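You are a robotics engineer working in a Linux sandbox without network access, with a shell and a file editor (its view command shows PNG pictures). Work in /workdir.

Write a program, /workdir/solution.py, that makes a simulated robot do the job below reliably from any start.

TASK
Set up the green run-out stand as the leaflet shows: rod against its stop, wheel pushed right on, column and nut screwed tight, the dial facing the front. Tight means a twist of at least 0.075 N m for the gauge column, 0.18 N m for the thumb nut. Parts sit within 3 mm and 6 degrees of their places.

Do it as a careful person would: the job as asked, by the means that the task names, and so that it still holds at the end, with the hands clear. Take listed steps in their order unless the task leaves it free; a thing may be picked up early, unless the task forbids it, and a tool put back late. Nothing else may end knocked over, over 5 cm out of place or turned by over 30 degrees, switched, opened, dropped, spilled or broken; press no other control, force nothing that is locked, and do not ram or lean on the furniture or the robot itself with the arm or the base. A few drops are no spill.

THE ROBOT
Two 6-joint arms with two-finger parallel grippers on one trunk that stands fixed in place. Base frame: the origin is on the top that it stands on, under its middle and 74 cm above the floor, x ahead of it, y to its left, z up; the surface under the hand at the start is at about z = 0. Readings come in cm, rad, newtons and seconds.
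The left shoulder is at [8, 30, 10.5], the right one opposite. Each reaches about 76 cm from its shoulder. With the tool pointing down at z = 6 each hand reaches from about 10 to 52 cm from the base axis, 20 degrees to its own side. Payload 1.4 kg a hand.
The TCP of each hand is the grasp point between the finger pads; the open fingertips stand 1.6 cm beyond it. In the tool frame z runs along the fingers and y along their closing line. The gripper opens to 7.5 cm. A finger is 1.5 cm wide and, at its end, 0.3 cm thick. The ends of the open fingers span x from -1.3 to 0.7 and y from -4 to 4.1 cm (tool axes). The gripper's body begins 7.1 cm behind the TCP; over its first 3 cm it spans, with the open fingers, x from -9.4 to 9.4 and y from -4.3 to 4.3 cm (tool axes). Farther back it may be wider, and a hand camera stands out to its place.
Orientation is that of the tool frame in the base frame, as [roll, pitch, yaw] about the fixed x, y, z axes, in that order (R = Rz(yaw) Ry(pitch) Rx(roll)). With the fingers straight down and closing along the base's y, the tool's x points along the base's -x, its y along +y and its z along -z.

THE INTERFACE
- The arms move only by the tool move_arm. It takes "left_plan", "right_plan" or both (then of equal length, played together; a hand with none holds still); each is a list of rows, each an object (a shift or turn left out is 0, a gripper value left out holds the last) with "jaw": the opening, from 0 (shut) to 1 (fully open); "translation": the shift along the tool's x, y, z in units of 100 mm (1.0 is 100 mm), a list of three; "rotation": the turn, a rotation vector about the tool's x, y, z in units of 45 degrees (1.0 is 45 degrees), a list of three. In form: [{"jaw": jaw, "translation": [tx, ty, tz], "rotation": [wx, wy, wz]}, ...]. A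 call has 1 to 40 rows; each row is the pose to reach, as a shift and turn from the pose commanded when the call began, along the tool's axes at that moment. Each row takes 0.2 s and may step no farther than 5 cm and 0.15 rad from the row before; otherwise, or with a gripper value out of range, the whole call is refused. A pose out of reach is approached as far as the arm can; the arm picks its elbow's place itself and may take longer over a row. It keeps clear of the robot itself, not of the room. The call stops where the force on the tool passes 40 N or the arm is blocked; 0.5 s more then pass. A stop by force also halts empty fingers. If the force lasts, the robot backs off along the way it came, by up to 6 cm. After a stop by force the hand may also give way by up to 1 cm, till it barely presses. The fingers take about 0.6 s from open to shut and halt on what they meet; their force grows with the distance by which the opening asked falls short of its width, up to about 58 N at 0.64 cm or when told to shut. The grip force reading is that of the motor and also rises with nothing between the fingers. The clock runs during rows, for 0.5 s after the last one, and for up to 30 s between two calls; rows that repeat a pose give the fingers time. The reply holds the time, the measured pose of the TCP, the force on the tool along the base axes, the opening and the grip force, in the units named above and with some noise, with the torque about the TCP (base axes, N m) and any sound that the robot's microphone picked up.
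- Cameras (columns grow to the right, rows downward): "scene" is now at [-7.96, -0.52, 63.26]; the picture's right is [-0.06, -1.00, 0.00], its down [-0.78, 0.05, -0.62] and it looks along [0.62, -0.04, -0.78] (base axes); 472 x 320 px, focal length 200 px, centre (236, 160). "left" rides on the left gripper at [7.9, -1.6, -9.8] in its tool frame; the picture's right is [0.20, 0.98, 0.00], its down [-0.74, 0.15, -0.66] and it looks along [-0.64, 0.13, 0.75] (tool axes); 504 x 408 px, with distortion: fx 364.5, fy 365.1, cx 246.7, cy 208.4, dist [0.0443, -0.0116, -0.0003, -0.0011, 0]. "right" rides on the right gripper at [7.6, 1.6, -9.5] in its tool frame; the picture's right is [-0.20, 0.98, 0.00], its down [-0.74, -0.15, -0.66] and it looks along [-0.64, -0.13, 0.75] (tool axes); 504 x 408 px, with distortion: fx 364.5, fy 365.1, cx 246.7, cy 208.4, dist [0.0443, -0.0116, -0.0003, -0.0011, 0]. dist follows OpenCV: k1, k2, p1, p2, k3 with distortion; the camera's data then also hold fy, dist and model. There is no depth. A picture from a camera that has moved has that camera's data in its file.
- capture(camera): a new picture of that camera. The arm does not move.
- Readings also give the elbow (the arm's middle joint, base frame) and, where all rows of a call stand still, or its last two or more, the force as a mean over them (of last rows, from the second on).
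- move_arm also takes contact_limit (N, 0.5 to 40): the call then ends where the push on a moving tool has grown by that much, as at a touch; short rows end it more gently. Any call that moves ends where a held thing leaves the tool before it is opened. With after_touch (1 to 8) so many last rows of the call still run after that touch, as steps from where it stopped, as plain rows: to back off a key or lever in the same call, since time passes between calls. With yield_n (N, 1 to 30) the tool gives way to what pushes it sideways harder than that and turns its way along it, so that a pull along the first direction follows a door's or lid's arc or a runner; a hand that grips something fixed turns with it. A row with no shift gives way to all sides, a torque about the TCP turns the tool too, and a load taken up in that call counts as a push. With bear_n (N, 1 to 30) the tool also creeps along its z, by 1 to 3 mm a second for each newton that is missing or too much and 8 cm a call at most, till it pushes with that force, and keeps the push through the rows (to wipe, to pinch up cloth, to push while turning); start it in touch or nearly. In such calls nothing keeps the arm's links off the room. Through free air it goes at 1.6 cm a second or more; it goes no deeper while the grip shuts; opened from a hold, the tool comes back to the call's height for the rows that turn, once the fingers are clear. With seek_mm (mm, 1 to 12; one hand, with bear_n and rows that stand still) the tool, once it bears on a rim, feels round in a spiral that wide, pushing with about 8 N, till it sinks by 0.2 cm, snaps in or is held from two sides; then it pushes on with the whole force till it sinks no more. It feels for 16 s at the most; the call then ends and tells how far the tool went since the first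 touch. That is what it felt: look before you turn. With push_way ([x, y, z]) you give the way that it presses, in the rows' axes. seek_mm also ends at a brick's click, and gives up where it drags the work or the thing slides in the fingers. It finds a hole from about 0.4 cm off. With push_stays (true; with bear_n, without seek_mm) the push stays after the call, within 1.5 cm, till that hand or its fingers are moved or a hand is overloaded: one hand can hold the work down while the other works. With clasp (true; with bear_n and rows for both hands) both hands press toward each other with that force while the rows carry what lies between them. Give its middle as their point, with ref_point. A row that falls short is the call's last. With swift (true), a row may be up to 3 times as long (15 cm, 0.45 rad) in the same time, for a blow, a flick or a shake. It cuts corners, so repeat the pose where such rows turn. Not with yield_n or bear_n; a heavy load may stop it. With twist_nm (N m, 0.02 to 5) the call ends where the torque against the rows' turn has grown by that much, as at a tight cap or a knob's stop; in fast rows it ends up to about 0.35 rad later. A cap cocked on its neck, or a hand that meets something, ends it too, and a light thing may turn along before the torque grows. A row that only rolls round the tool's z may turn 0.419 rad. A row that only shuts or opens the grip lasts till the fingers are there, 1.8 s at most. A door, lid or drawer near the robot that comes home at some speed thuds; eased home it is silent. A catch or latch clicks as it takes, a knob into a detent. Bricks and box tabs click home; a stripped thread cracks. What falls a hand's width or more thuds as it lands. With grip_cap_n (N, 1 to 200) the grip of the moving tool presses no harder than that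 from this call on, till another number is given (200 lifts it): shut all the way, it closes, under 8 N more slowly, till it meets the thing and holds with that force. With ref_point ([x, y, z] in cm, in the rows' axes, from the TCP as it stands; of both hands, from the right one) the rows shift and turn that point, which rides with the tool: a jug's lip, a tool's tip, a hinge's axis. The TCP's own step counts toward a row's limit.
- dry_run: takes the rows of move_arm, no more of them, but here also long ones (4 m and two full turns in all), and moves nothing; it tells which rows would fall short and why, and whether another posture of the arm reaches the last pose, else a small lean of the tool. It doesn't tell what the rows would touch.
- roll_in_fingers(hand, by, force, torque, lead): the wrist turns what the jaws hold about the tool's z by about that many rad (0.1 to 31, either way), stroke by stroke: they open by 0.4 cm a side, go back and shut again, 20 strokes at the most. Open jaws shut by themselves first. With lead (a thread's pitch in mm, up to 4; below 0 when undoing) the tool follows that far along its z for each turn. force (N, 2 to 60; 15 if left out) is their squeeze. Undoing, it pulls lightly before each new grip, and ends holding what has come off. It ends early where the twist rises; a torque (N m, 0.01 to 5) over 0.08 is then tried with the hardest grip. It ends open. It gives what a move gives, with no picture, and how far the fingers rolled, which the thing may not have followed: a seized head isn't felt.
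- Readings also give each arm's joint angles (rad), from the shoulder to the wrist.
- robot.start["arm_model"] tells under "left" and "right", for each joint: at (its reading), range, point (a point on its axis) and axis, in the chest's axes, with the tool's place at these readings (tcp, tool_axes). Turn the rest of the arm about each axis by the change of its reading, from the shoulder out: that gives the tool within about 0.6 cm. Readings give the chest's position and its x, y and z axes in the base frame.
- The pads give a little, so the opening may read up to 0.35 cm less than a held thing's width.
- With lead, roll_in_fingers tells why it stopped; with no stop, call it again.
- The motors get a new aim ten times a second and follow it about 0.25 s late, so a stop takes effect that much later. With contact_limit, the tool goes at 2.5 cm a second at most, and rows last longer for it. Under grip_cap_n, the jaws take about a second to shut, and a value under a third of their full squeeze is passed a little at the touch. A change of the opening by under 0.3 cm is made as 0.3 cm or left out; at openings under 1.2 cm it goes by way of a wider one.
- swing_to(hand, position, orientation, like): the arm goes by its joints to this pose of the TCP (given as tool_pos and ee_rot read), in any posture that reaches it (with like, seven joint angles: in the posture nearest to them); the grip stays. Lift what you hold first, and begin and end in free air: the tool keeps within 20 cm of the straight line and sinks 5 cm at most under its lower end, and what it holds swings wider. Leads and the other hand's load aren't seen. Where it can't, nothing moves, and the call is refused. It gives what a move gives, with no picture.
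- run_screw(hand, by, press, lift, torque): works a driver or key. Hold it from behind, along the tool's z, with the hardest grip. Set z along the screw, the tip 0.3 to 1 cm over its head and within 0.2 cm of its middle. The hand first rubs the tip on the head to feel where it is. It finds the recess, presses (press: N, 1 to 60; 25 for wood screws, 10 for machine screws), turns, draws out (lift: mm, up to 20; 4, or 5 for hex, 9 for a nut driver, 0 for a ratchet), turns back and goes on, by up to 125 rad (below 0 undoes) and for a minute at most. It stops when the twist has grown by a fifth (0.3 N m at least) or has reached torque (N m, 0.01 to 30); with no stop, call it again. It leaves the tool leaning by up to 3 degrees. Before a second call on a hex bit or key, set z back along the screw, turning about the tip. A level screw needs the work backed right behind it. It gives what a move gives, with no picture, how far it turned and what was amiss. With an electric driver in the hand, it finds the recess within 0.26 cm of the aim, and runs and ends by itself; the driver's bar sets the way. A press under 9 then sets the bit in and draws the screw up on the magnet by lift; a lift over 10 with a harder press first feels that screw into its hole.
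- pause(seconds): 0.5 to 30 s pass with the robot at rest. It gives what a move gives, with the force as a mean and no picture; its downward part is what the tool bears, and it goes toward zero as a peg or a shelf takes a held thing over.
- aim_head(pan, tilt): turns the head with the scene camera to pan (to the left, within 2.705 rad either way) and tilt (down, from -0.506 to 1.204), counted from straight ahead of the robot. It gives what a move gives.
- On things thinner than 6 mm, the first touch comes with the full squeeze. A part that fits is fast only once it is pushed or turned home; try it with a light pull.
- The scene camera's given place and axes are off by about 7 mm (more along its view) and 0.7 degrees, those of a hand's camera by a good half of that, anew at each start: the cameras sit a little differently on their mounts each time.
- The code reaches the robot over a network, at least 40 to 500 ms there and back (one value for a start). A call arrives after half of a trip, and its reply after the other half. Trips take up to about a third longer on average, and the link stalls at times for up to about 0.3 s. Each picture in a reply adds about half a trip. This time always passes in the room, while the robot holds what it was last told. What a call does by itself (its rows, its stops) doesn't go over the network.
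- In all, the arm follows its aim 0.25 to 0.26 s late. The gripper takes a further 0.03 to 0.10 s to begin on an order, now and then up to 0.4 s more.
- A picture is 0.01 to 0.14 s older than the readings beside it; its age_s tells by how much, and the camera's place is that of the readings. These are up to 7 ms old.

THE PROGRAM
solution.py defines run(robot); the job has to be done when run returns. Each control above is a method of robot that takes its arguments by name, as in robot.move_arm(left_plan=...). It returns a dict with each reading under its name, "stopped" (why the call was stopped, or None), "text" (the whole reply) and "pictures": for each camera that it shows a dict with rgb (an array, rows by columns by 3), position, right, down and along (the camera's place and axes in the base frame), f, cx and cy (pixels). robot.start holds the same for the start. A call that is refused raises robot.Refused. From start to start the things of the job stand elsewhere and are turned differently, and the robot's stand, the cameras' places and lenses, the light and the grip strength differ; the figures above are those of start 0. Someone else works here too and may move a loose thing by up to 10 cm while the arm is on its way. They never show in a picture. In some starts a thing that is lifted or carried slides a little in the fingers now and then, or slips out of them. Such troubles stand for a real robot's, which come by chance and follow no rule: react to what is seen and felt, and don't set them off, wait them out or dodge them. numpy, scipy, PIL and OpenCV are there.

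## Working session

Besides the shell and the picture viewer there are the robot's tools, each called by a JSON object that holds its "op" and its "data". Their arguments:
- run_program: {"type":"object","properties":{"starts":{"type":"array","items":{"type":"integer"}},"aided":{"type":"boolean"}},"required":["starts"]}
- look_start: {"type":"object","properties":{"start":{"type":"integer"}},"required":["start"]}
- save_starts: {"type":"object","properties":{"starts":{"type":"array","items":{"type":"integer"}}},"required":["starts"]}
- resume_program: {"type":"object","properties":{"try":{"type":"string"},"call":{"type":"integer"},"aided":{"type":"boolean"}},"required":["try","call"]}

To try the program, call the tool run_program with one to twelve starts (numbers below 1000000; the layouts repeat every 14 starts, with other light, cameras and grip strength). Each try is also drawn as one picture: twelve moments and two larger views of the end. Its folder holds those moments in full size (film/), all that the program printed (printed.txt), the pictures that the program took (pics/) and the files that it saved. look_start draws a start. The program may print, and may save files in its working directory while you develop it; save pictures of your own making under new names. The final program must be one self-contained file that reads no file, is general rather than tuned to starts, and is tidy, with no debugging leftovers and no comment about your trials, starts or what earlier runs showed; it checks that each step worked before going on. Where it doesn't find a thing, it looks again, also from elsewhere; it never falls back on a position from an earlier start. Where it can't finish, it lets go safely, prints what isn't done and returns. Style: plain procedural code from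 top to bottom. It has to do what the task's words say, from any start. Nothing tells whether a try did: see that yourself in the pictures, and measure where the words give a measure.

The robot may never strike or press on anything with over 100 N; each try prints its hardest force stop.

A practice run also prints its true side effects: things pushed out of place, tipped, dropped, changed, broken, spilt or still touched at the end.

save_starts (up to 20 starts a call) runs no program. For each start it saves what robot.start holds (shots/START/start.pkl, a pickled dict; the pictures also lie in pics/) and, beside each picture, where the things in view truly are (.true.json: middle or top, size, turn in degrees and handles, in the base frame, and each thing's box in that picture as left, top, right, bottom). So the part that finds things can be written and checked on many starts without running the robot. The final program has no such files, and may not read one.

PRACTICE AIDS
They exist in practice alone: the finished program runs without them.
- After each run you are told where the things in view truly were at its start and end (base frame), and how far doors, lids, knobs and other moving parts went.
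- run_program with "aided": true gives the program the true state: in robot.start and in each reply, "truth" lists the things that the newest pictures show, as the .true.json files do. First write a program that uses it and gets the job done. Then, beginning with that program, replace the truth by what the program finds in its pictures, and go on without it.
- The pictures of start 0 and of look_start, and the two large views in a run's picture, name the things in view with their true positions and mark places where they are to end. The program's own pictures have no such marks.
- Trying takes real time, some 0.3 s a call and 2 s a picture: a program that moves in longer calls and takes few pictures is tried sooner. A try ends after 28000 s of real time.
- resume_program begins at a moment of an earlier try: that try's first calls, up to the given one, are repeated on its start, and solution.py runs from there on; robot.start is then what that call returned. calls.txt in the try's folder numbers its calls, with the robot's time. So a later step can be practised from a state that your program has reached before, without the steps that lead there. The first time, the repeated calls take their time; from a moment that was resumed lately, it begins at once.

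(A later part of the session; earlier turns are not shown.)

{"op": "run_program", "data": {"starts": [118,119,120,121,122,123,124,125]}}

```text
start 118: the program ran to its end; ended at 1967 s after 965 calls; force stops 0; side effects: none; picture: runs/061_start118/film.png
truly, at the start (base frame, cm): dowelled vee block middle [19.0, 14.9, 2.3], turned 166.0 degrees; dowelled vee block middle [29.3, 41.5, 2.3], turned -22.0 degrees; end stop middle [28.1, -39.1, 3.7], turned -89.0 degrees; test rod middle [41.6, 25.5, 3.2], turned -96.0 degrees; turning wheel middle [34.6, 22.2, 4.2], turned -96.0 degrees; height sleeve middle [38.3, -27.4, 2.5], turned 89.0 degrees; gauge arm middle [48.3, 9.5, 0.7], turned -4.0 degrees; dial gauge middle [46.2, -31.6, 1.0], turned 154.0 degrees; gauge column middle [20.7, -20.0, 5.1], turned -110.0 degrees; thumb nut middle [24.5, -28.8, 0.8], turned -33.0 degrees; cradle board middle [38.2, 25.8, 1.6], turned -96.0 degrees; gauge board middle [32.1, -39.1, 2.8], turned -89.0 degrees; leaflet middle [62.2, -5.6, 13.3], turned -90.0 degrees
truly, at the end (base frame, cm): dowelled vee block middle [30.0, 3.5, 4.5], turned -90.0 degrees; dowelled vee block middle [30.0, -10.5, 4.5], turned -90.0 degrees; end stop middle [30.0, 10.0, 4.9], turned -73.0 degrees; test rod middle [30.0, -2.8, 5.9], turned -90.0 degrees; turning wheel middle [29.9, -13.2, 5.8], turned -90.0 degrees; height sleeve middle [37.0, -3.5, 6.9], turned 63.0 degrees; gauge arm middle [36.0, -3.5, 10.1], turned -90.0 degrees; dial gauge middle [30.1, -3.5, 12.0], turned -90.0 degrees; gauge column middle [37.0, -3.5, 7.3], turned -48.0 degrees; thumb nut middle [37.0, -3.5, 11.6], turned 71.0 degrees; cradle board middle [38.2, 25.8, 1.6],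 turned -96.0 degrees; gauge board middle [32.1, -39.1, 2.8], turned -89.0 degrees
Trying again: the right arm finds no free way.
Trying again: the right arm finds no free way.
Trying again: the right arm finds no free way.
The stand is set up.

start 119: the program ran to its end; ended at 1954 s after 912 calls; force stops 0; side effects: none; picture: runs/061_start119/film.png
truly, at the start (base frame, cm): dowelled vee block middle [47.6, 9.9, 2.3], turned -155.0 degrees; dowelled vee block middle [14.5, 0.5, 2.3], turned 64.0 degrees; end stop middle [36.1, -34.3, 3.7], turned -80.0 degrees; test rod middle [32.2, 32.5, 3.2], turned -78.0 degrees; turning wheel middle [26.5, 27.1, 4.2], turned -78.0 degrees; height sleeve middle [29.5, -31.0, 2.5], turned -172.0 degrees; gauge arm middle [41.1, -20.3, 0.7], turned -81.0 degrees; dial gauge middle [37.3, -19.6, 2.4], turned 58.0 degrees; gauge column middle [14.2, -23.0, 0.9], turned -137.0 degrees; thumb nut middle [19.9, -7.2, 0.8], turned 99.0 degrees; gauge board middle [40.1, -33.7, 2.8], turned -80.0 degrees; cradle board middle [28.8, 31.7, 1.6], turned -78.0 degrees; leaflet middle [62.2, 1.4, 13.3], turned -90.0 degrees
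truly, at the end (base frame, cm): dowelled vee block middle [30.0, -5.5, 4.5], turned -90.0 degrees; dowelled vee block middle [30.0, 8.5, 4.5], turned 90.0 degrees; end stop middle [30.0, 15.0, 4.9], turned 43.0 degrees; test rod middle [30.0, 2.2, 5.9], turned -90.0 degrees; turning wheel middle [29.9, -8.2, 5.8], turned 90.0 degrees; gauge arm middle [35.9, 1.5, 10.1], turned -89.0 degrees; dial gauge middle [30.0, 1.4, 12.0], turned -91.0 degrees; thumb nut middle [37.0, 1.5, 11.6], turned 71.0 degrees; cradle board middle [28.9, 31.7, 1.6], turned -77.0 degrees; gauge board middle [40.0, -33.7, 2.8], turned -80.0 degrees
truly, parts that move: damper rod slides from 0 (shut) to 100 (open) mm: -0 at the start, -0 to -0 on the way, -0 at the end
Trying again: the wheel has slipped out of the fingers.
Trying again: the column has slipped out of the fingers.
Trying again: the column has slipped out of the fingers.
Trying again: the sleeve is not where it was.
The stand is set up.

start 120: the program ran to its end; ended at 1931 s after 933 calls; force stops 0; side effects: none; picture: runs/061_start120/film.png
truly, at the start (base frame, cm): test rod middle [46.9, 38.5, 3.2], turned -74.0 degrees; turning wheel middle [41.6, 32.8, 4.2], turned -74.0 degrees; height sleeve middle [43.8, -29.8, 2.5], turned -85.0 degrees; gauge arm middle [37.4, -18.2, 0.7], turned -88.0 degrees; dial gauge middle [45.7, -18.5, 2.1], turned 142.0 degrees; cradle board middle [43.6, 37.5, 1.6], turned -74.0 degrees; gauge board middle [32.4, -34.5, 2.8], turned -96.0 degrees; leaflet middle [60.3, -4.2, 13.3], turned -93.0 degrees
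truly, at the end (base frame, cm): dowelled vee block middle [30.0, 8.5, 4.5], turned 90.0 degrees; end stop middle [30.0, 15.0, 4.9], turned -93.0 degrees; test rod middle [30.0, 2.2, 5.9], turned -90.0 degrees; height sleeve middle [37.0, 1.5, 6.9], turned 18.0 degrees; gauge arm middle [35.9, 1.5, 10.1], turned -90.0 degrees; gauge column middle [37.0, 1.5, 7.3], turned 19.0 degrees; cradle board middle [43.5, 37.5, 1.6], turned -74.0 degrees; leaflet middle [60.3, -4.2, 13.3], turned -93.0 degrees
Trying again: no hand can get at the rod.
Trying again: no hand can get at the rod.
The stand is set up.

start 121: the program ran to its end; ended at 1805 s after 754 calls; force stops 0; side effects: none; picture: runs/061_start121/film.png
truly, at the start (base frame, cm): dowelled vee block middle [47.2, -1.1, 2.3], turned -164.0 degrees; dowelled vee block middle [22.4, 39.3, 2.3], turned -158.0 degrees; end stop middle [30.8, -35.8, 3.6], turned 89.0 degrees; test rod middle [49.6, 31.2, 3.2], turned -98.0 degrees; turning wheel middle [42.4, 28.2, 4.2], turned -98.0 degrees; height sleeve middle [46.7, -35.4, 2.5], turned 180.0 degrees; gauge arm middle [18.6, -2.8, 0.7], turned -165.0 degrees; dial gauge middle [12.7, -24.8, 2.0], turned 106.0 degrees; gauge column middle [18.9, -20.8, 5.1], turned -73.0 degrees; thumb nut middle [17.0, -14.0, 0.8], turned -65.0 degrees; gauge board middle [36.7, -36.0, 2.8], turned -94.0 degrees; cradle board middle [46.2, 31.7, 1.6], turned -98.0 degrees; leaflet middle [62.7, -4.2, 13.3], turned -90.0 degrees
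truly, at the end (base frame, cm): dowelled vee block middle [30.0, -10.5, 4.5], turned -90.0 degrees; dowelled vee block middle [30.0, 3.5, 4.5], turned 90.0 degrees; end stop middle [30.0, 10.0, 4.9], turned -147.0 degrees; test rod middle [30.0, -2.8, 5.9], turned -90.0 degrees; turning wheel middle [29.9, -13.2, 5.8], turned 90.0 degrees; height sleeve middle [37.0, -3.5, 6.9], turned -152.0 degrees; gauge arm middle [36.0, -3.5, 10.1], turned -90.0 degrees; dial gauge middle [30.0, -3.4, 12.0], turned -90.0 degrees; gauge column middle [37.0, -3.5, 7.3], turned -109.0 degrees; thumb nut middle [37.0, -3.5, 11.6], turned -18.0 degrees; gauge board middle [36.7, -36.0, 2.8], turned -94.0 degrees; cradle board middle [46.1, 31.7, 1.6], turned -98.0 degrees
The stand is set up.

start 122: the program ran to its end; ended at 1782 s after 864 calls; force stops 0; side effects: none; picture: runs/061_start122/film.png
truly, at the start (base frame, cm): dowelled vee block middle [25.0, 26.1, 2.3], turned 174.0 degrees; dowelled vee block middle [14.5, -1.7, 2.3], turned 33.0 degrees; end stop middle [32.8, -33.3, 3.7], turned -75.0 degrees; test rod middle [44.3, 35.5, 3.2], turned -89.0 degrees; turning wheel middle [37.7, 31.3, 4.2], turned -89.0 degrees; height sleeve middle [2.7, -17.1, 2.5], turned -4.0 degrees; gauge arm middle [33.9, -21.0, 0.7], turned -90.0 degrees; dial gauge middle [32.0, -26.7, 1.9], turned 7.0 degrees; gauge column middle [16.0, -21.3, 1.0], turned -135.0 degrees; thumb nut middle [15.4, -12.3, 0.8], turned -85.0 degrees; gauge board middle [36.7, -32.2, 2.8], turned -75.0 degrees; cradle board middle [40.8, 35.4, 1.6], turned -89.0 degrees; leaflet middle [54.2, -3.8, 13.3], turned -92.0 degrees
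truly, at the end (base frame, cm): dowelled vee block middle [25.0, -5.5, 4.5], turned -90.0 degrees; dowelled vee block middle [25.0, 8.5, 4.5], turned 90.0 degrees; end stop middle [25.0, 15.0, 4.9], turned 50.0 degrees; test rod middle [25.0, 2.2, 5.9], turned -90.0 degrees; turning wheel middle [25.1, -8.2, 5.8], turned -90.0 degrees; gauge arm middle [30.9, 1.5, 10.1], turned -89.0 degrees; dial gauge middle [24.9, 1.4, 12.0], turned -92.0 degrees; gauge column middle [32.0, 1.5, 7.3], turned -175.0 degrees; thumb nut middle [32.0, 1.5, 11.6], turned 151.0 degrees; gauge board middle [36.7, -32.2, 2.8], turned -75.0 degrees; cradle board middle [40.7, 35.4, 1.6], turned -89.0 degrees; leaflet middle [54.2, -3.8, 13.3], turned -92.0 degrees
Trying again: the column has slipped out of the fingers.
Trying again: the dial is not where it was.
The stand is set up.

start 123: the program ran to its end; ended at 1864 s after 877 calls; force stops 0; side effects: none; picture: runs/061_start123/film.png
truly, at the start (base frame, cm): test rod middle [41.5, 41.9, 3.2], turned -93.0 degrees; turning wheel middle [34.7, 38.2, 4.2], turned -93.0 degrees; gauge arm middle [49.0, -28.7, 0.7], turned 3.0 degrees; dial gauge middle [45.0, -22.5, 2.1], turned -90.0 degrees; gauge board middle [38.4, -25.5, 2.8], turned -90.0 degrees; cradle board middle [38.0, 42.0, 1.6], turned -93.0 degrees; leaflet middle [62.0, -1.7, 13.3], turned -90.0 degrees
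truly, at the end (base frame, cm): dowelled vee block middle [30.0, -0.5, 4.5], turned 90.0 degrees; dowelled vee block middle [30.0, 13.5, 4.5], turned -90.0 degrees; end stop middle [30.0, 20.0, 4.9], turned -34.0 degrees; test rod middle [30.0, 7.2, 5.9], turned -90.0 degrees; turning wheel middle [30.0, -3.2, 5.8], turned 90.0 degrees; height sleeve middle [37.0, 6.5, 6.9], turned -123.0 degrees; gauge arm middle [36.0, 6.5, 10.1], turned -90.0 degrees; dial gauge middle [30.1, 6.5, 12.0], turned -90.0 degrees; gauge column middle [37.0, 6.5, 7.3], turned -47.0 degrees; thumb nut middle [37.0, 6.5, 11.6], turned 149.0 degrees; cradle board middle [38.0, 42.0, 1.6], turned -93.0 degrees; gauge board middle [38.4, -25.6, 2.8], turned -90.0 degrees
The stand is set up.

start 124: the program ran to its end; ended at 1793 s after 861 calls; force stops 0; side effects: none; picture: runs/061_start124/film.png
truly, at the start (base frame, cm): dowelled vee block middle [14.8, 57.6, 2.3], turned -127.0 degrees; dowelled vee block middle [27.6, 53.7, 2.3], turned 59.0 degrees; test rod middle [42.1, 58.5, 3.2], turned -89.0 degrees; turning wheel middle [35.5, 54.4, 4.2], turned -89.0 degrees; cradle board middle [38.6, 58.4, 1.6], turned -89.0 degrees
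truly, at the end (base frame, cm): dowelled vee block middle [30.0, 19.5, 4.5], turned 90.0 degrees; test rod middle [30.0, 27.2, 5.9], turned -90.0 degrees; turning wheel middle [30.1, 16.8, 5.8], turned 90.0 degrees; leaflet middle [57.8, 22.0, 13.3], turned -92.0 degrees; gauge board middle [46.4, -5.8, 2.8], turned -98.0 degrees; cradle board middle [38.6, 58.4, 1.6], turned -89.0 degrees
Trying again: the arm has slipped out of the fingers.
Trying again: the left arm finds no free way.
Trying again: the left arm finds no free way.
The stand is set up.

start 125: the program ran to its end; ended at 1942 s after 917 calls; force stops 0; side effects: none; picture: runs/061_start125/film.png
truly, at the start (base frame, cm): dowelled vee block middle [60.1, 17.6, 2.3], turned 2.0 degrees; dowelled vee block middle [9.2, 9.3, 2.3], turned -61.0 degrees; end stop middle [35.4, -33.0, 3.7], turned -99.0 degrees; test rod middle [39.8, 31.9, 3.2], turned -61.0 degrees; turning wheel middle [36.0, 25.2, 4.2], turned -61.0 degrees; gauge arm middle [9.3, -13.2, 0.7], turned -44.0 degrees; dial gauge middle [14.0, -31.2, 1.0], turned -23.0 degrees; gauge column middle [27.3, -33.4, 5.1], turned -73.0 degrees; thumb nut middle [34.1, -24.9, 0.8], turned -63.0 degrees; gauge board middle [39.3, -33.6, 2.8], turned -99.0 degrees; cradle board middle [36.8, 30.2, 1.6], turned -61.0 degrees; leaflet middle [60.0, -14.8, 13.3], turned -85.0 degrees
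truly, at the end (base frame, cm): dowelled vee block middle [30.0, -10.5, 4.5], turned -90.0 degrees; dowelled vee block middle [30.0, 3.5, 4.5], turned 90.0 degrees; end stop middle [30.0, 9.9, 4.9], turned -84.0 degrees; test rod middle [30.0, -2.9, 5.9], turned -90.0 degrees; turning wheel middle [29.9, -13.3, 5.8], turned 90.0 degrees; gauge arm middle [36.0, -3.5, 10.1], turned -90.0 degrees; dial gauge middle [30.0, -3.6, 12.0], turned -90.0 degrees; thumb nut middle [37.0, -3.5, 11.6], turned -132.0 degrees; gauge board middle [39.2, -33.6, 2.8], turned -99.0 degrees; cradle board middle [36.8, 30.2, 1.6], turned -61.0 degrees; leaflet middle [60.0, -14.8, 13.3], turned -85.0 degrees
Trying again: the left arm finds no free way.
Trying again: the column has shifted in the fingers.
Trying again: the dial is not where it was.
The stand is set up.
```

```bash
cd /workdir; ls; cat tmp/last.py; cmp solution.py tmp/final_v3.py && echo same; ls -d */061* 2>/dev/null
```

```text
build.py
dev
lib.py
pics
runs
shots
solution.py
src
start0
tmp
import sys, glob, os
from PIL import Image, ImageDraw
run=sys.argv[1]; n=int(sys.argv[2]) if len(sys.argv)>2 else 9
fs=sorted(glob.glob(f'runs/{run}/pics/*.png'), key=lambda f:int(os.path.basename(f).split('_')[0]))[-n:]
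cols=3; W,H=504,408
im=Image.new('RGB',(cols*W,((len(fs)+cols-1)//cols)*H))
for i,f in enumerate(fs):
    p=Image.open(f).convert('RGB'); ImageDraw.Draw(p).text((4,4),os.path.basename(f),fill=(255,255,0))
    im.paste(p,((i%cols)*W,(i//cols)*H))
im.save('tmp/a.png')
same
runs/061_start118
runs/061_start119
runs/061_start120
runs/061_start121
runs/061_start122
runs/061_start123
runs/061_start124
runs/061_start125
```

```bash
cd /workdir; for s in 119 120 122 124 125; do ls runs/061_start$s | tr '\n' ' '; echo; ls runs/061_start$s/film | tr '\n' ' '; echo; python tmp/last.py 061_start$s 6; cp tmp/a.png tmp/end_$s.png; done
```

```text
calls.txt film film.png pics printed.txt solution.py 
00_0s.png 01_53s.png 02_102s.png 03_191s.png 04_338s.png 05_465s.png 06_719s.png 07_939s.png 08_1154s.png 09_1431s.png 10_1671s.png 11_1954s.png 
calls.txt film film.png pics printed.txt solution.py 
00_0s.png 01_56s.png 02_98s.png 03_182s.png 04_288s.png 05_449s.png 06_644s.png 07_931s.png 08_1091s.png 09_1342s.png 10_1572s.png 11_1931s.png 
calls.txt film film.png pics printed.txt solution.py 
00_0s.png 01_44s.png 02_112s.png 03_180s.png 04_272s.png 05_427s.png 06_596s.png 07_940s.png 08_1101s.png 09_1292s.png 10_1593s.png 11_1782s.png 
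calls.txt film film.png pics printed.txt solution.py 
00_0s.png 01_58s.png 02_103s.png 03_178s.png 04_285s.png 05_451s.png 06_620s.png 07_899s.png 08_1052s.png 09_1293s.png 10_1510s.png 11_1793s.png 
calls.txt film film.png pics printed.txt solution.py 
00_0s.png 01_50s.png 02_103s.png 03_178s.png 04_304s.png 05_477s.png 06_658s.png 07_902s.png 08_1131s.png 09_1395s.png 10_1635s.png 11_1942s.png 
```

View /workdir/tmp/end_124.png

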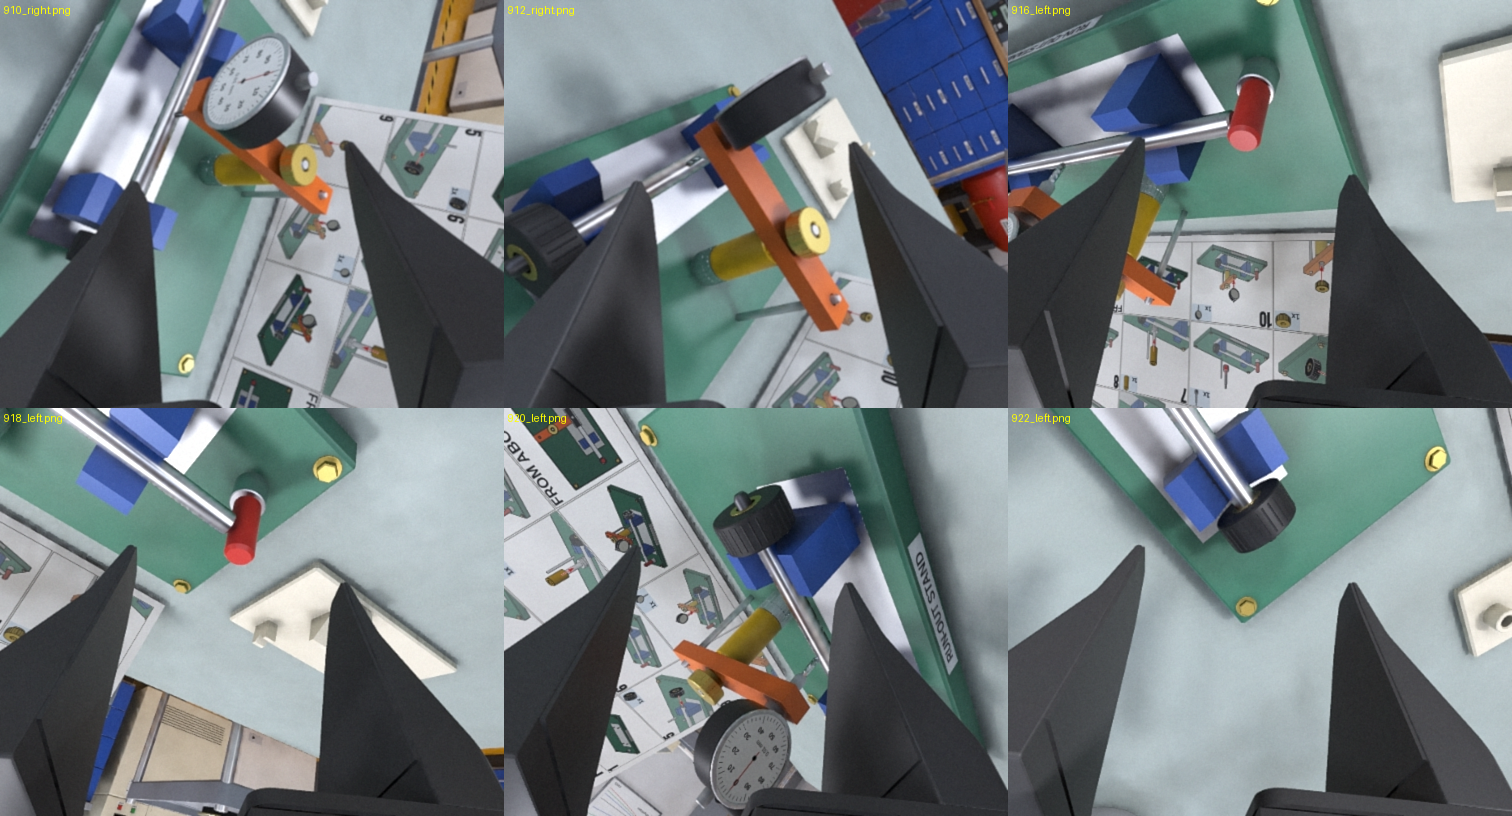

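View /workdir/runs/061_start124/film.png

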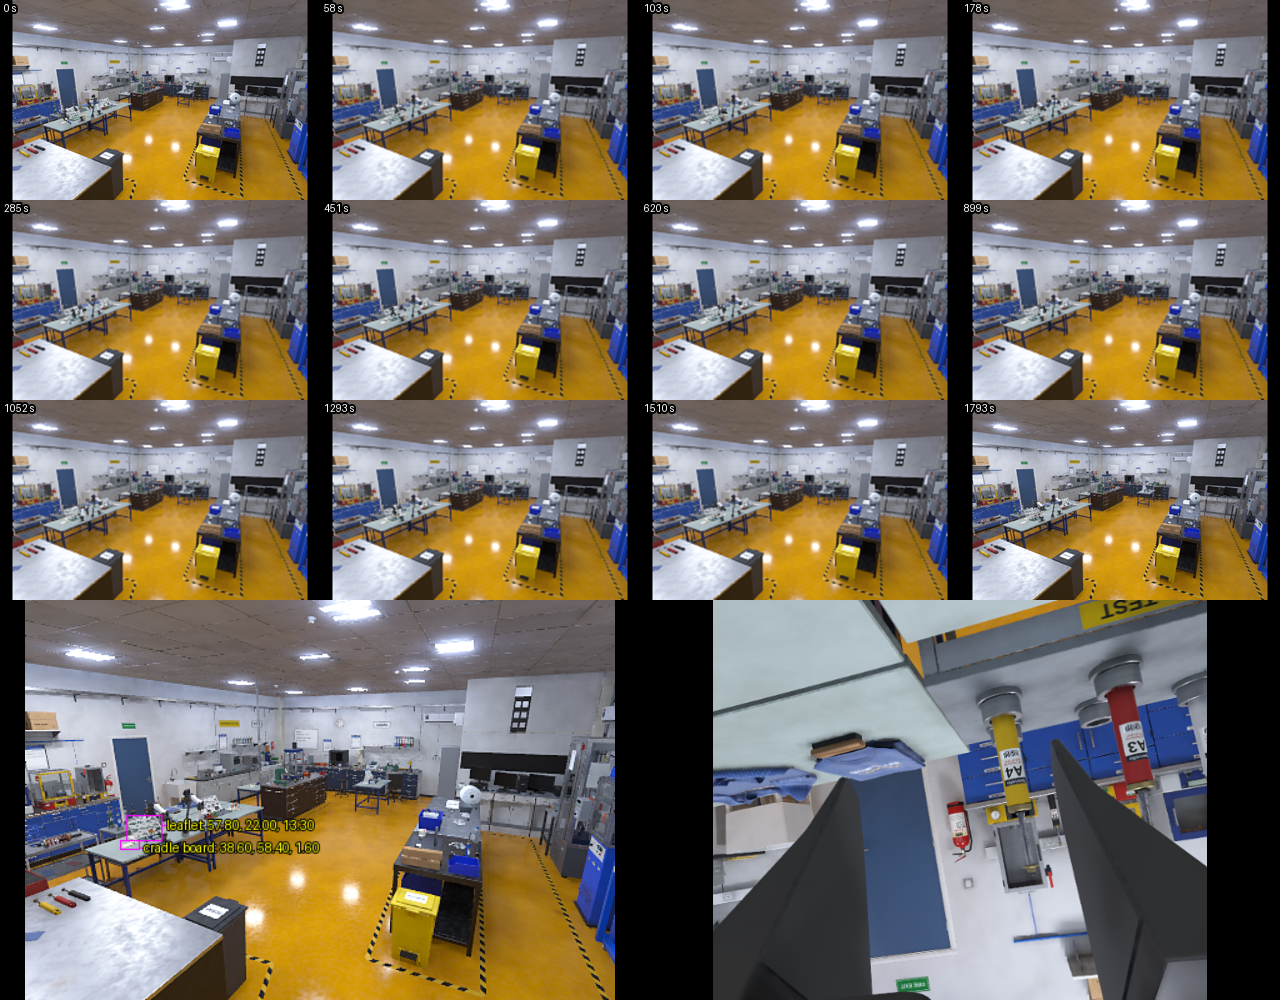

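View /workdir/tmp/end_119.png

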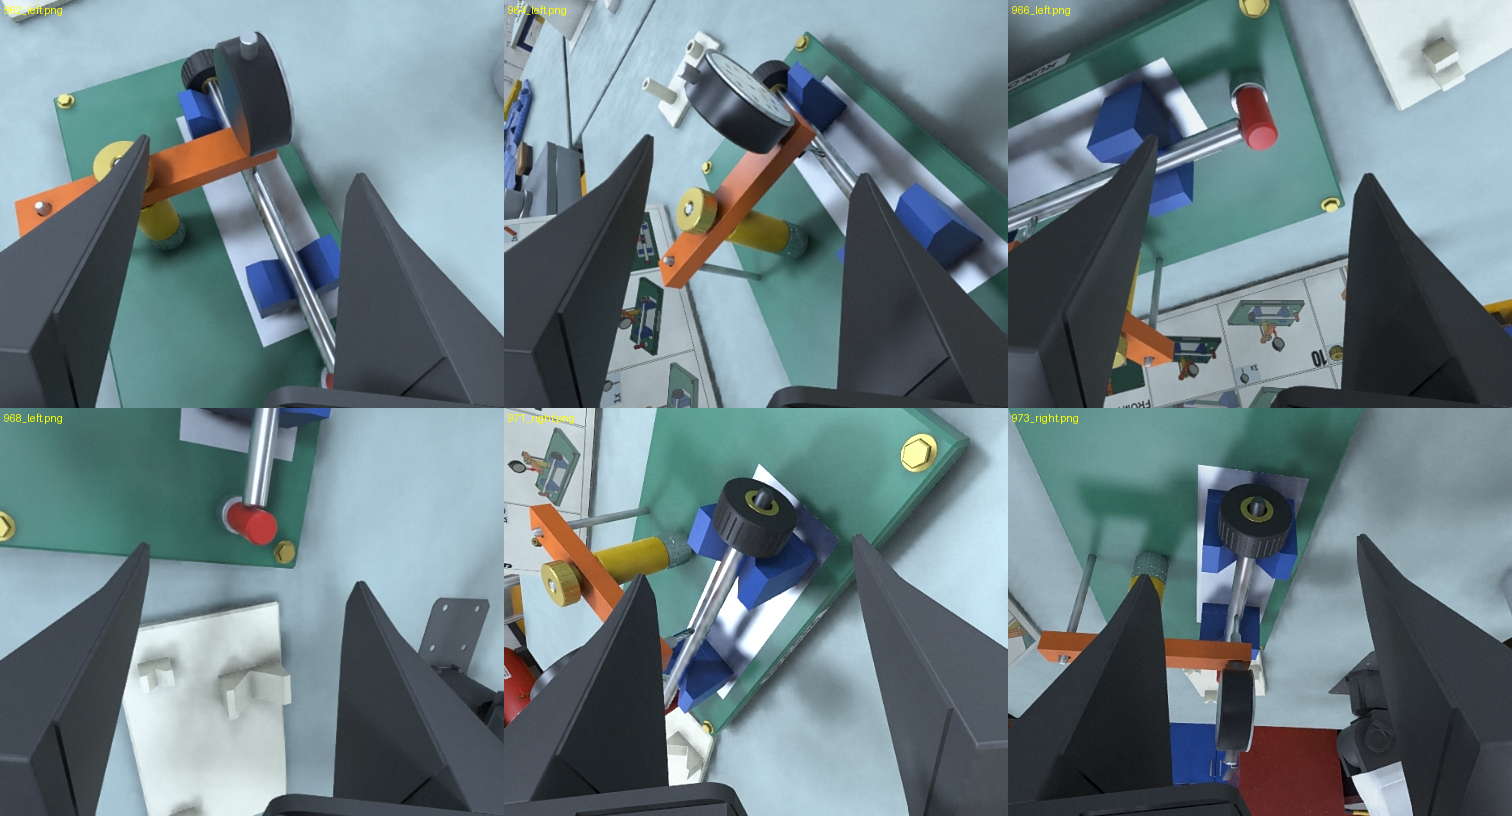

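View /workdir/tmp/end_120.png

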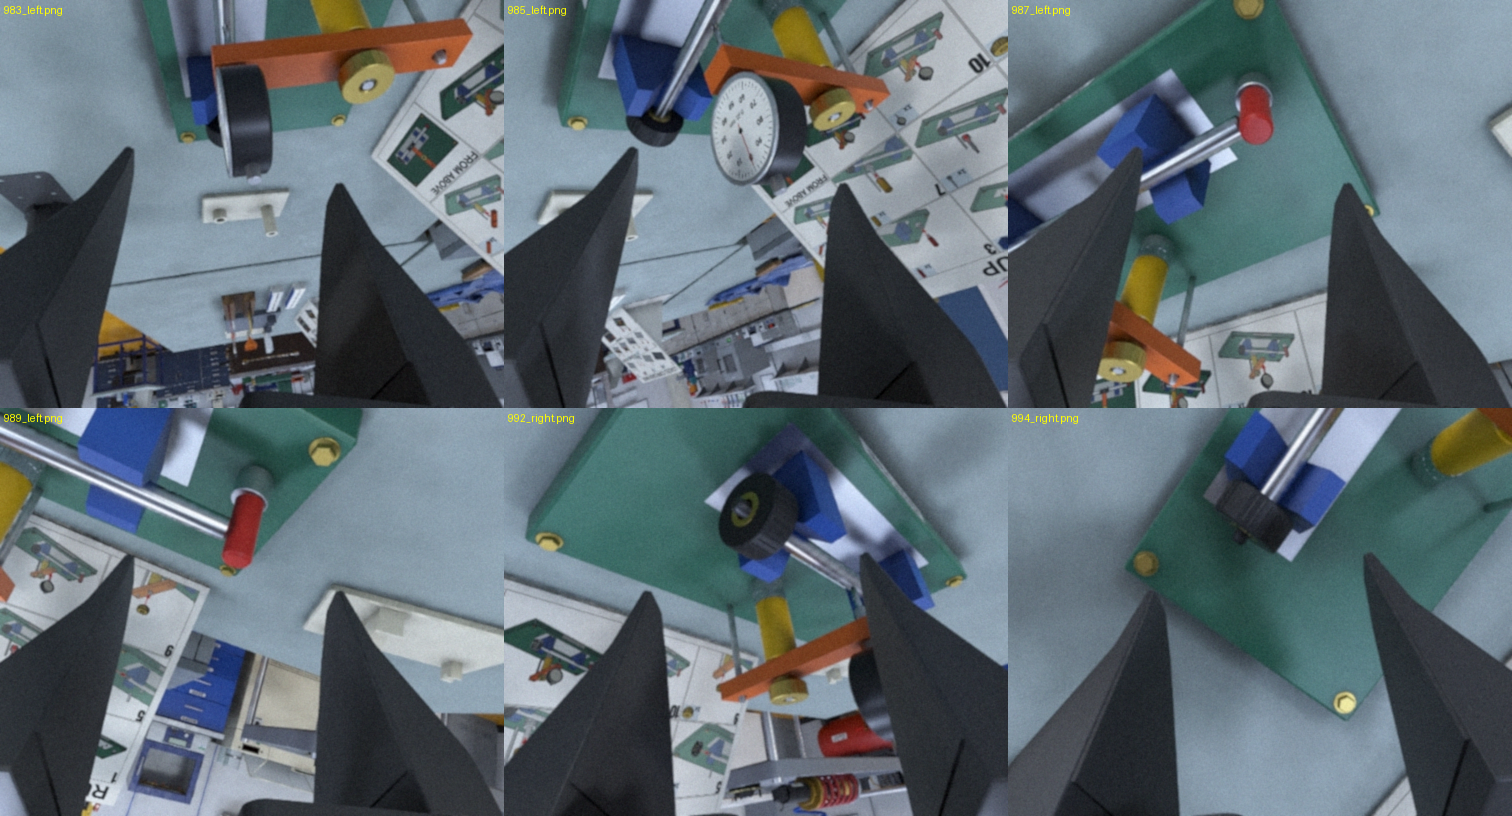

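View /workdir/tmp/end_122.png

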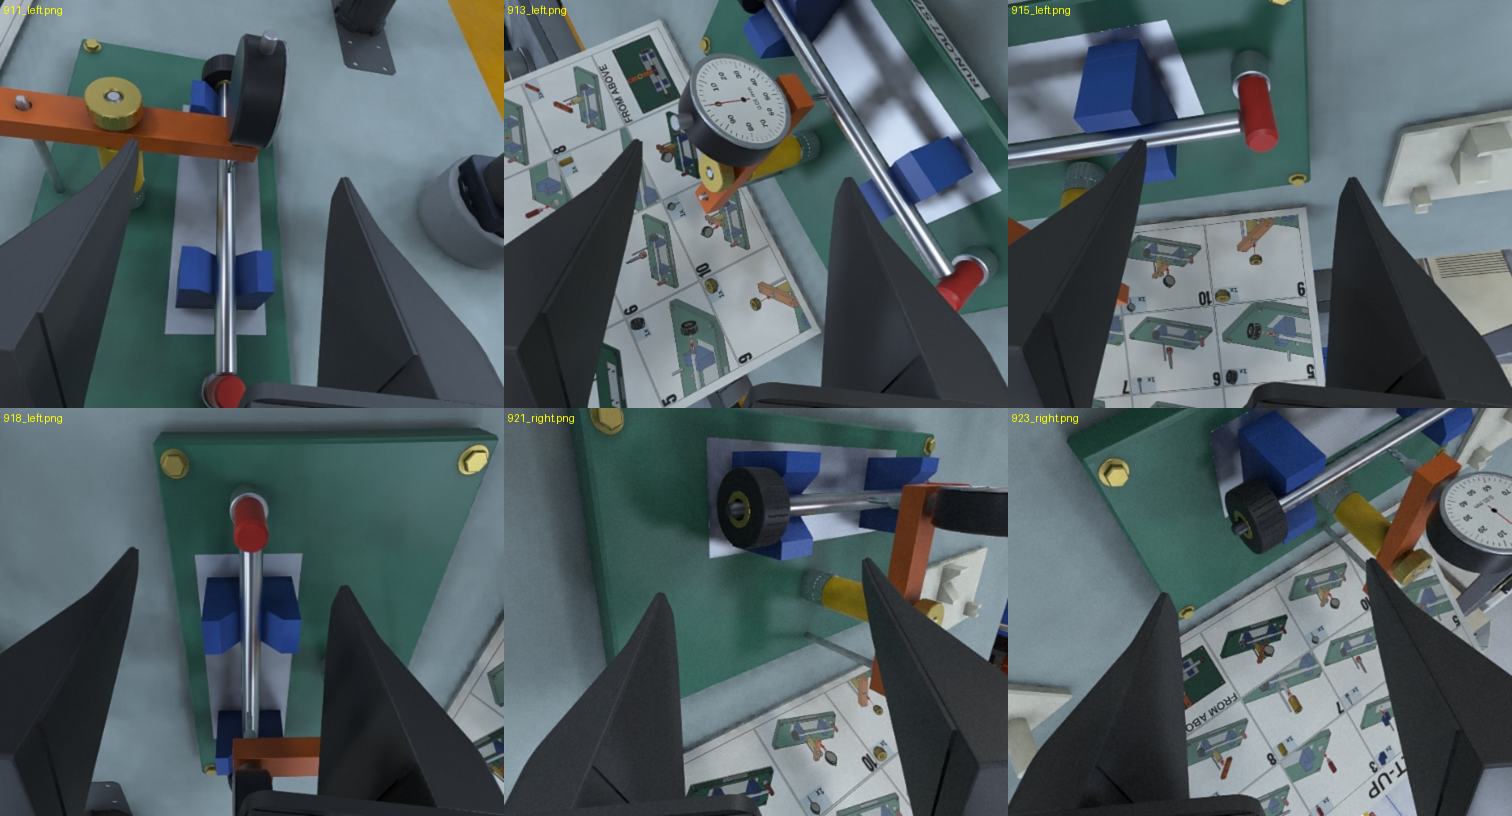

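View /workdir/tmp/end_125.png

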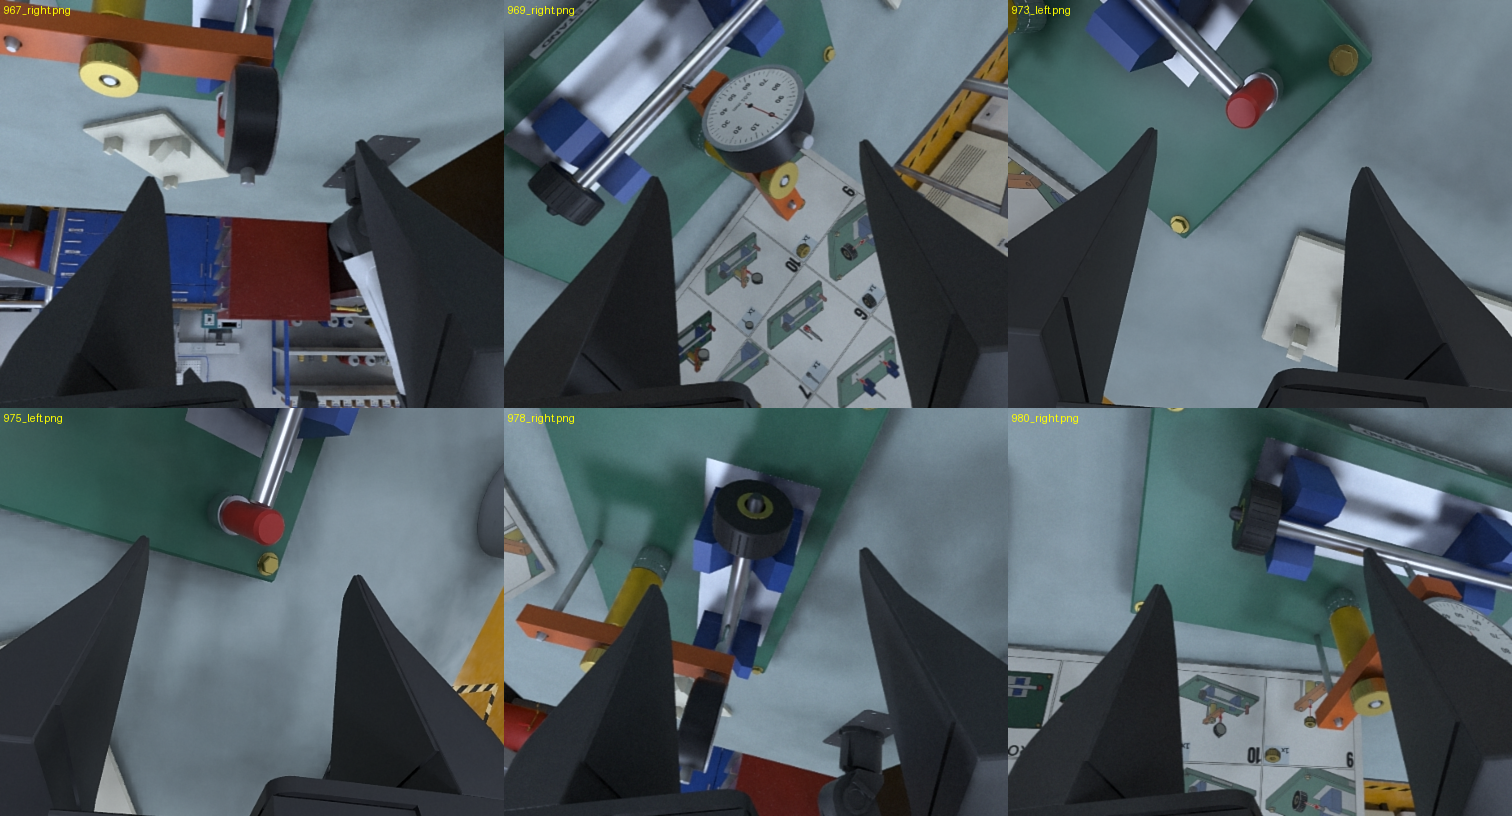

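{"op": "run_program", "data": {"starts": [126,127,128,129,130,131]}}

```text
start 126: the program ran to its end; ended at 1705 s after 827 calls; force stops 0; side effects: none; picture: runs/062_start126/film.png
truly, at the start (base frame, cm): end stop middle [38.2, -38.0, 3.7], turned -84.0 degrees; test rod middle [44.4, 32.6, 3.2], turned -79.0 degrees; turning wheel middle [38.5, 27.4, 4.2], turned -79.0 degrees; height sleeve middle [47.4, -17.2, 2.5], turned -88.0 degrees; gauge arm middle [43.7, -28.8, 0.7], turned -90.0 degrees; dial gauge middle [40.0, -13.8, 3.2], turned -112.0 degrees; cradle board middle [40.9, 31.9, 1.6], turned -79.0 degrees; gauge board middle [42.2, -37.6, 2.8], turned -84.0 degrees; leaflet middle [62.4, 2.1, 13.3], turned -90.0 degrees
truly, at the end (base frame, cm): dowelled vee block middle [30.0, 3.5, 4.5], turned -90.0 degrees; dowelled vee block middle [30.0, -10.5, 4.5], turned 90.0 degrees; end stop middle [30.0, 10.0, 4.9], turned -54.0 degrees; test rod middle [30.0, -2.8, 5.9], turned -90.0 degrees; turning wheel middle [30.0, -13.2, 5.9], turned -90.0 degrees; height sleeve middle [37.0, -3.5, 6.9], turned -101.0 degrees; gauge arm middle [36.0, -3.5, 10.1], turned -91.0 degrees; dial gauge middle [30.0, -3.4, 12.0], turned -91.0 degrees; gauge column middle [37.0, -3.5, 7.3], turned -49.0 degrees; thumb nut middle [37.0, -3.5, 11.6], turned -10.0 degrees; gauge board middle [42.1, -37.6, 2.8], turned -84.0 degrees
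The stand is set up.

start 127: the program ran to its end; ended at 1747 s after 891 calls; force stops 0; side effects: none; picture: runs/062_start127/film.png
truly, at the start (base frame, cm): end stop middle [41.6, -22.6, 3.7], turned -122.0 degrees; test rod middle [43.2, 38.0, 3.2], turned -101.0 degrees; turning wheel middle [35.8, 35.4, 4.2], turned -101.0 degrees; dial gauge middle [51.4, -35.6, 2.6], turned 23.0 degrees; gauge board middle [44.9, -24.7, 2.8], turned -122.0 degrees; cradle board middle [39.8, 38.7, 1.6], turned -101.0 degrees; leaflet middle [61.4, 11.0, 13.3], turned -89.0 degrees
truly, at the end (base frame, cm): dowelled vee block middle [30.0, 13.5, 4.5], turned 90.0 degrees; dowelled vee block middle [30.0, -0.5, 4.5], turned -90.0 degrees; end stop middle [30.0, 20.0, 4.9], turned -22.0 degrees; test rod middle [30.0, 7.2, 5.9], turned -90.0 degrees; turning wheel middle [30.1, -3.2, 5.8], turned -90.0 degrees; height sleeve middle [37.0, 6.5, 6.9], turned -101.0 degrees; gauge arm middle [36.0, 6.5, 10.1], turned -90.0 degrees; dial gauge middle [30.0, 6.5, 12.0], turned -89.0 degrees; gauge column middle [37.0, 6.5, 7.3], turned -38.0 degrees; thumb nut middle [37.0, 6.5, 11.6], turned 11.0 degrees; gauge board middle [44.9, -24.7, 2.8], turned -121.0 degrees; cradle board middle [39.8, 38.7, 1.6], turned -101.0 degrees; leaflet middle [61.4, 11.0, 13.3], turned -89.0 degrees
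The stand is set up.

start 128: the program ran to its end; ended at 1933 s after 901 calls; force stops 0; side effects: none; picture: runs/062_start128/film.png
truly, at the start (base frame, cm): dowelled vee block middle [54.0, 42.7, 2.3], turned 150.0 degrees; test rod middle [39.3, 44.8, 3.2], turned -83.0 degrees; turning wheel middle [33.2, 40.0, 4.2], turned -83.0 degrees; dial gauge middle [37.8, -12.3, 1.0], turned -136.0 degrees; gauge board middle [33.2, -21.7, 2.8], turned -86.0 degrees; cradle board middle [35.9, 44.4, 1.6], turned -83.0 degrees; leaflet middle [56.9, 10.6, 13.3], turned -90.0 degrees
truly, at the end (base frame, cm): dowelled vee block middle [25.0, 4.5, 4.5], turned -90.0 degrees; test rod middle [25.0, 12.2, 5.9], turned -90.0 degrees; turning wheel middle [25.0, 1.8, 5.8], turned -90.0 degrees; gauge arm middle [31.0, 11.5, 10.1], turned -90.0 degrees; dial gauge middle [25.0, 11.4, 12.0], turned -91.0 degrees; gauge board middle [33.2, -21.7, 2.8], turned -86.0 degrees; cradle board middle [35.9, 44.4, 1.6], turned -83.0 degrees; leaflet middle [56.9, 10.6, 13.3], turned -90.0 degrees
Trying again: the second vee has slipped out of the fingers.
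The stand is set up.

start 129: the program ran to its end; ended at 1757 s after 881 calls; force stops 0; side effects: none; picture: runs/062_start129/film.png
truly, at the start (base frame, cm): dowelled vee block middle [13.5, 11.9, 2.3], turned 40.0 degrees; dowelled vee block middle [14.9, 20.2, 2.3], turned -67.0 degrees; end stop middle [44.4, -34.4, 3.6], turned -121.0 degrees; test rod middle [41.0, 27.9, 3.2], turned -72.0 degrees; turning wheel middle [35.9, 22.0, 4.2], turned -72.0 degrees; height sleeve middle [41.2, -41.9, 2.5], turned 176.0 degrees; gauge arm middle [12.2, -10.2, 0.7], turned -139.0 degrees; dial gauge middle [47.8, -6.7, 1.4], turned 111.0 degrees; gauge column middle [18.7, -34.5, 0.9], turned -140.0 degrees; thumb nut middle [19.7, -19.5, 0.8], turned -73.0 degrees; cradle board middle [37.7, 26.8, 1.6], turned -72.0 degrees; gauge board middle [46.5, -32.3, 2.8], turned -75.0 degrees; leaflet middle [62.7, -3.5, 13.3], turned -89.0 degrees
truly, at the end (base frame, cm): dowelled vee block middle [30.0, 3.5, 4.5], turned 90.0 degrees; dowelled vee block middle [30.0, -10.5, 4.5], turned 90.0 degrees; end stop middle [30.0, 10.0, 4.9], turned -49.0 degrees; test rod middle [30.0, -2.8, 5.9], turned -90.0 degrees; turning wheel middle [30.0, -13.2, 5.8], turned -90.0 degrees; height sleeve middle [37.0, -3.5, 6.9], turned 171.0 degrees; gauge arm middle [36.0, -3.5, 10.1], turned -90.0 degrees; dial gauge middle [30.0, -3.5, 12.0], turned -89.0 degrees; gauge column middle [37.0, -3.5, 7.3], turned 34.0 degrees; thumb nut middle [37.0, -3.5, 11.6], turned -171.0 degrees; cradle board middle [37.7, 26.8, 1.6], turned -72.0 degrees; gauge board middle [46.5, -32.3, 2.8], turned -75.0 degrees
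The stand is set up.

start 130: the program ran to its end; ended at 2036 s after 828 calls; force stops 0; side effects: none; picture: runs/062_start130/film.png
truly, at the start (base frame, cm): dowelled vee block middle [16.7, 12.2, 2.3], turned -7.0 degrees; dowelled vee block middle [14.7, -0.8, 2.3], turned -105.0 degrees; test rod middle [47.4, 11.9, 3.2], turned -101.0 degrees; turning wheel middle [40.1, 9.2, 4.2], turned -101.0 degrees; height sleeve middle [35.5, -68.2, 2.5], turned 5.0 degrees; gauge arm middle [9.0, -47.1, 0.7], turned -8.0 degrees; dial gauge middle [22.7, -63.5, 1.0], turned -20.0 degrees; gauge column middle [27.7, -54.6, 5.1], turned -104.0 degrees; leaflet middle [56.4, -28.6, 13.3], turned -88.0 degrees; cradle board middle [44.0, 12.5, 1.6], turned -101.0 degrees
truly, at the end (base frame, cm): dowelled vee block middle [30.0, -30.5, 4.5], turned -90.0 degrees; dowelled vee block middle [30.0, -16.5, 4.5], turned 90.0 degrees; end stop middle [30.0, -10.0, 4.9], turned -62.0 degrees; test rod middle [30.0, -22.8, 5.9], turned -90.0 degrees; turning wheel middle [30.0, -33.2, 5.8], turned 90.0 degrees; height sleeve middle [37.0, -23.5, 6.9], turned 66.0 degrees; gauge arm middle [35.9, -23.5, 10.1], turned -90.0 degrees; dial gauge middle [30.0, -23.5, 12.0], turned -90.0 degrees; gauge column middle [37.0, -23.5, 7.3], turned -54.0 degrees; thumb nut middle [37.0, -23.5, 11.6], turned -52.0 degrees; leaflet middle [56.4, -28.6, 13.3], turned -88.0 degrees; cradle board middle [44.0, 12.5, 1.6], turned -101.0 degrees; gauge board middle [42.9, -58.6, 2.8], turned -110.0 degrees
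The stand is set up.

start 131: the program ran to its end; ended at 602 s after 245 calls; force stops 0; side effects: none; picture: runs/062_start131/film.png
truly, at the start (base frame, cm): end stop middle [45.1, -21.8, 3.6], turned 141.0 degrees; test rod middle [40.9, 47.1, 3.2], turned -115.0 degrees; gauge board middle [47.1, -22.9, 2.8], turned -104.0 degrees; cradle board middle [37.7, 48.5, 1.6], turned -115.0 degrees; leaflet middle [60.0, 5.8, 13.3], turned -93.0 degrees
truly, at the end (base frame, cm): dowelled vee block middle [30.0, 18.5, 4.5], turned -90.0 degrees; dowelled vee block middle [30.0, 4.5, 4.5], turned 91.0 degrees; end stop middle [30.0, 24.8, 4.9], turned 143.0 degrees; cradle board middle [37.7, 48.5, 1.6], turned -115.0 degrees; leaflet middle [60.0, 5.8, 13.3], turned -93.0 degrees
Trying again: no hand can get at the rod.
Trying again: no hand can get at the rod.
Trying again: no hand can get at the rod.
Trying again: no hand can get at the rod.
Trying again: no hand can get at the rod.
Trying again: no hand can get at the rod.
Trying again: no hand can get at the rod.
Trying again: no hand can get at the rod.
Trying again: no hand can get at the rod.
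Trying again: no hand can get at the rod.
Trying again: no hand can get at the rod.
Trying again: no hand can get at the rod.
Stopped, as the rod could not be moved where it should go. Not done: rod, wheel, column, sleeve, arm, nut, dial.
```

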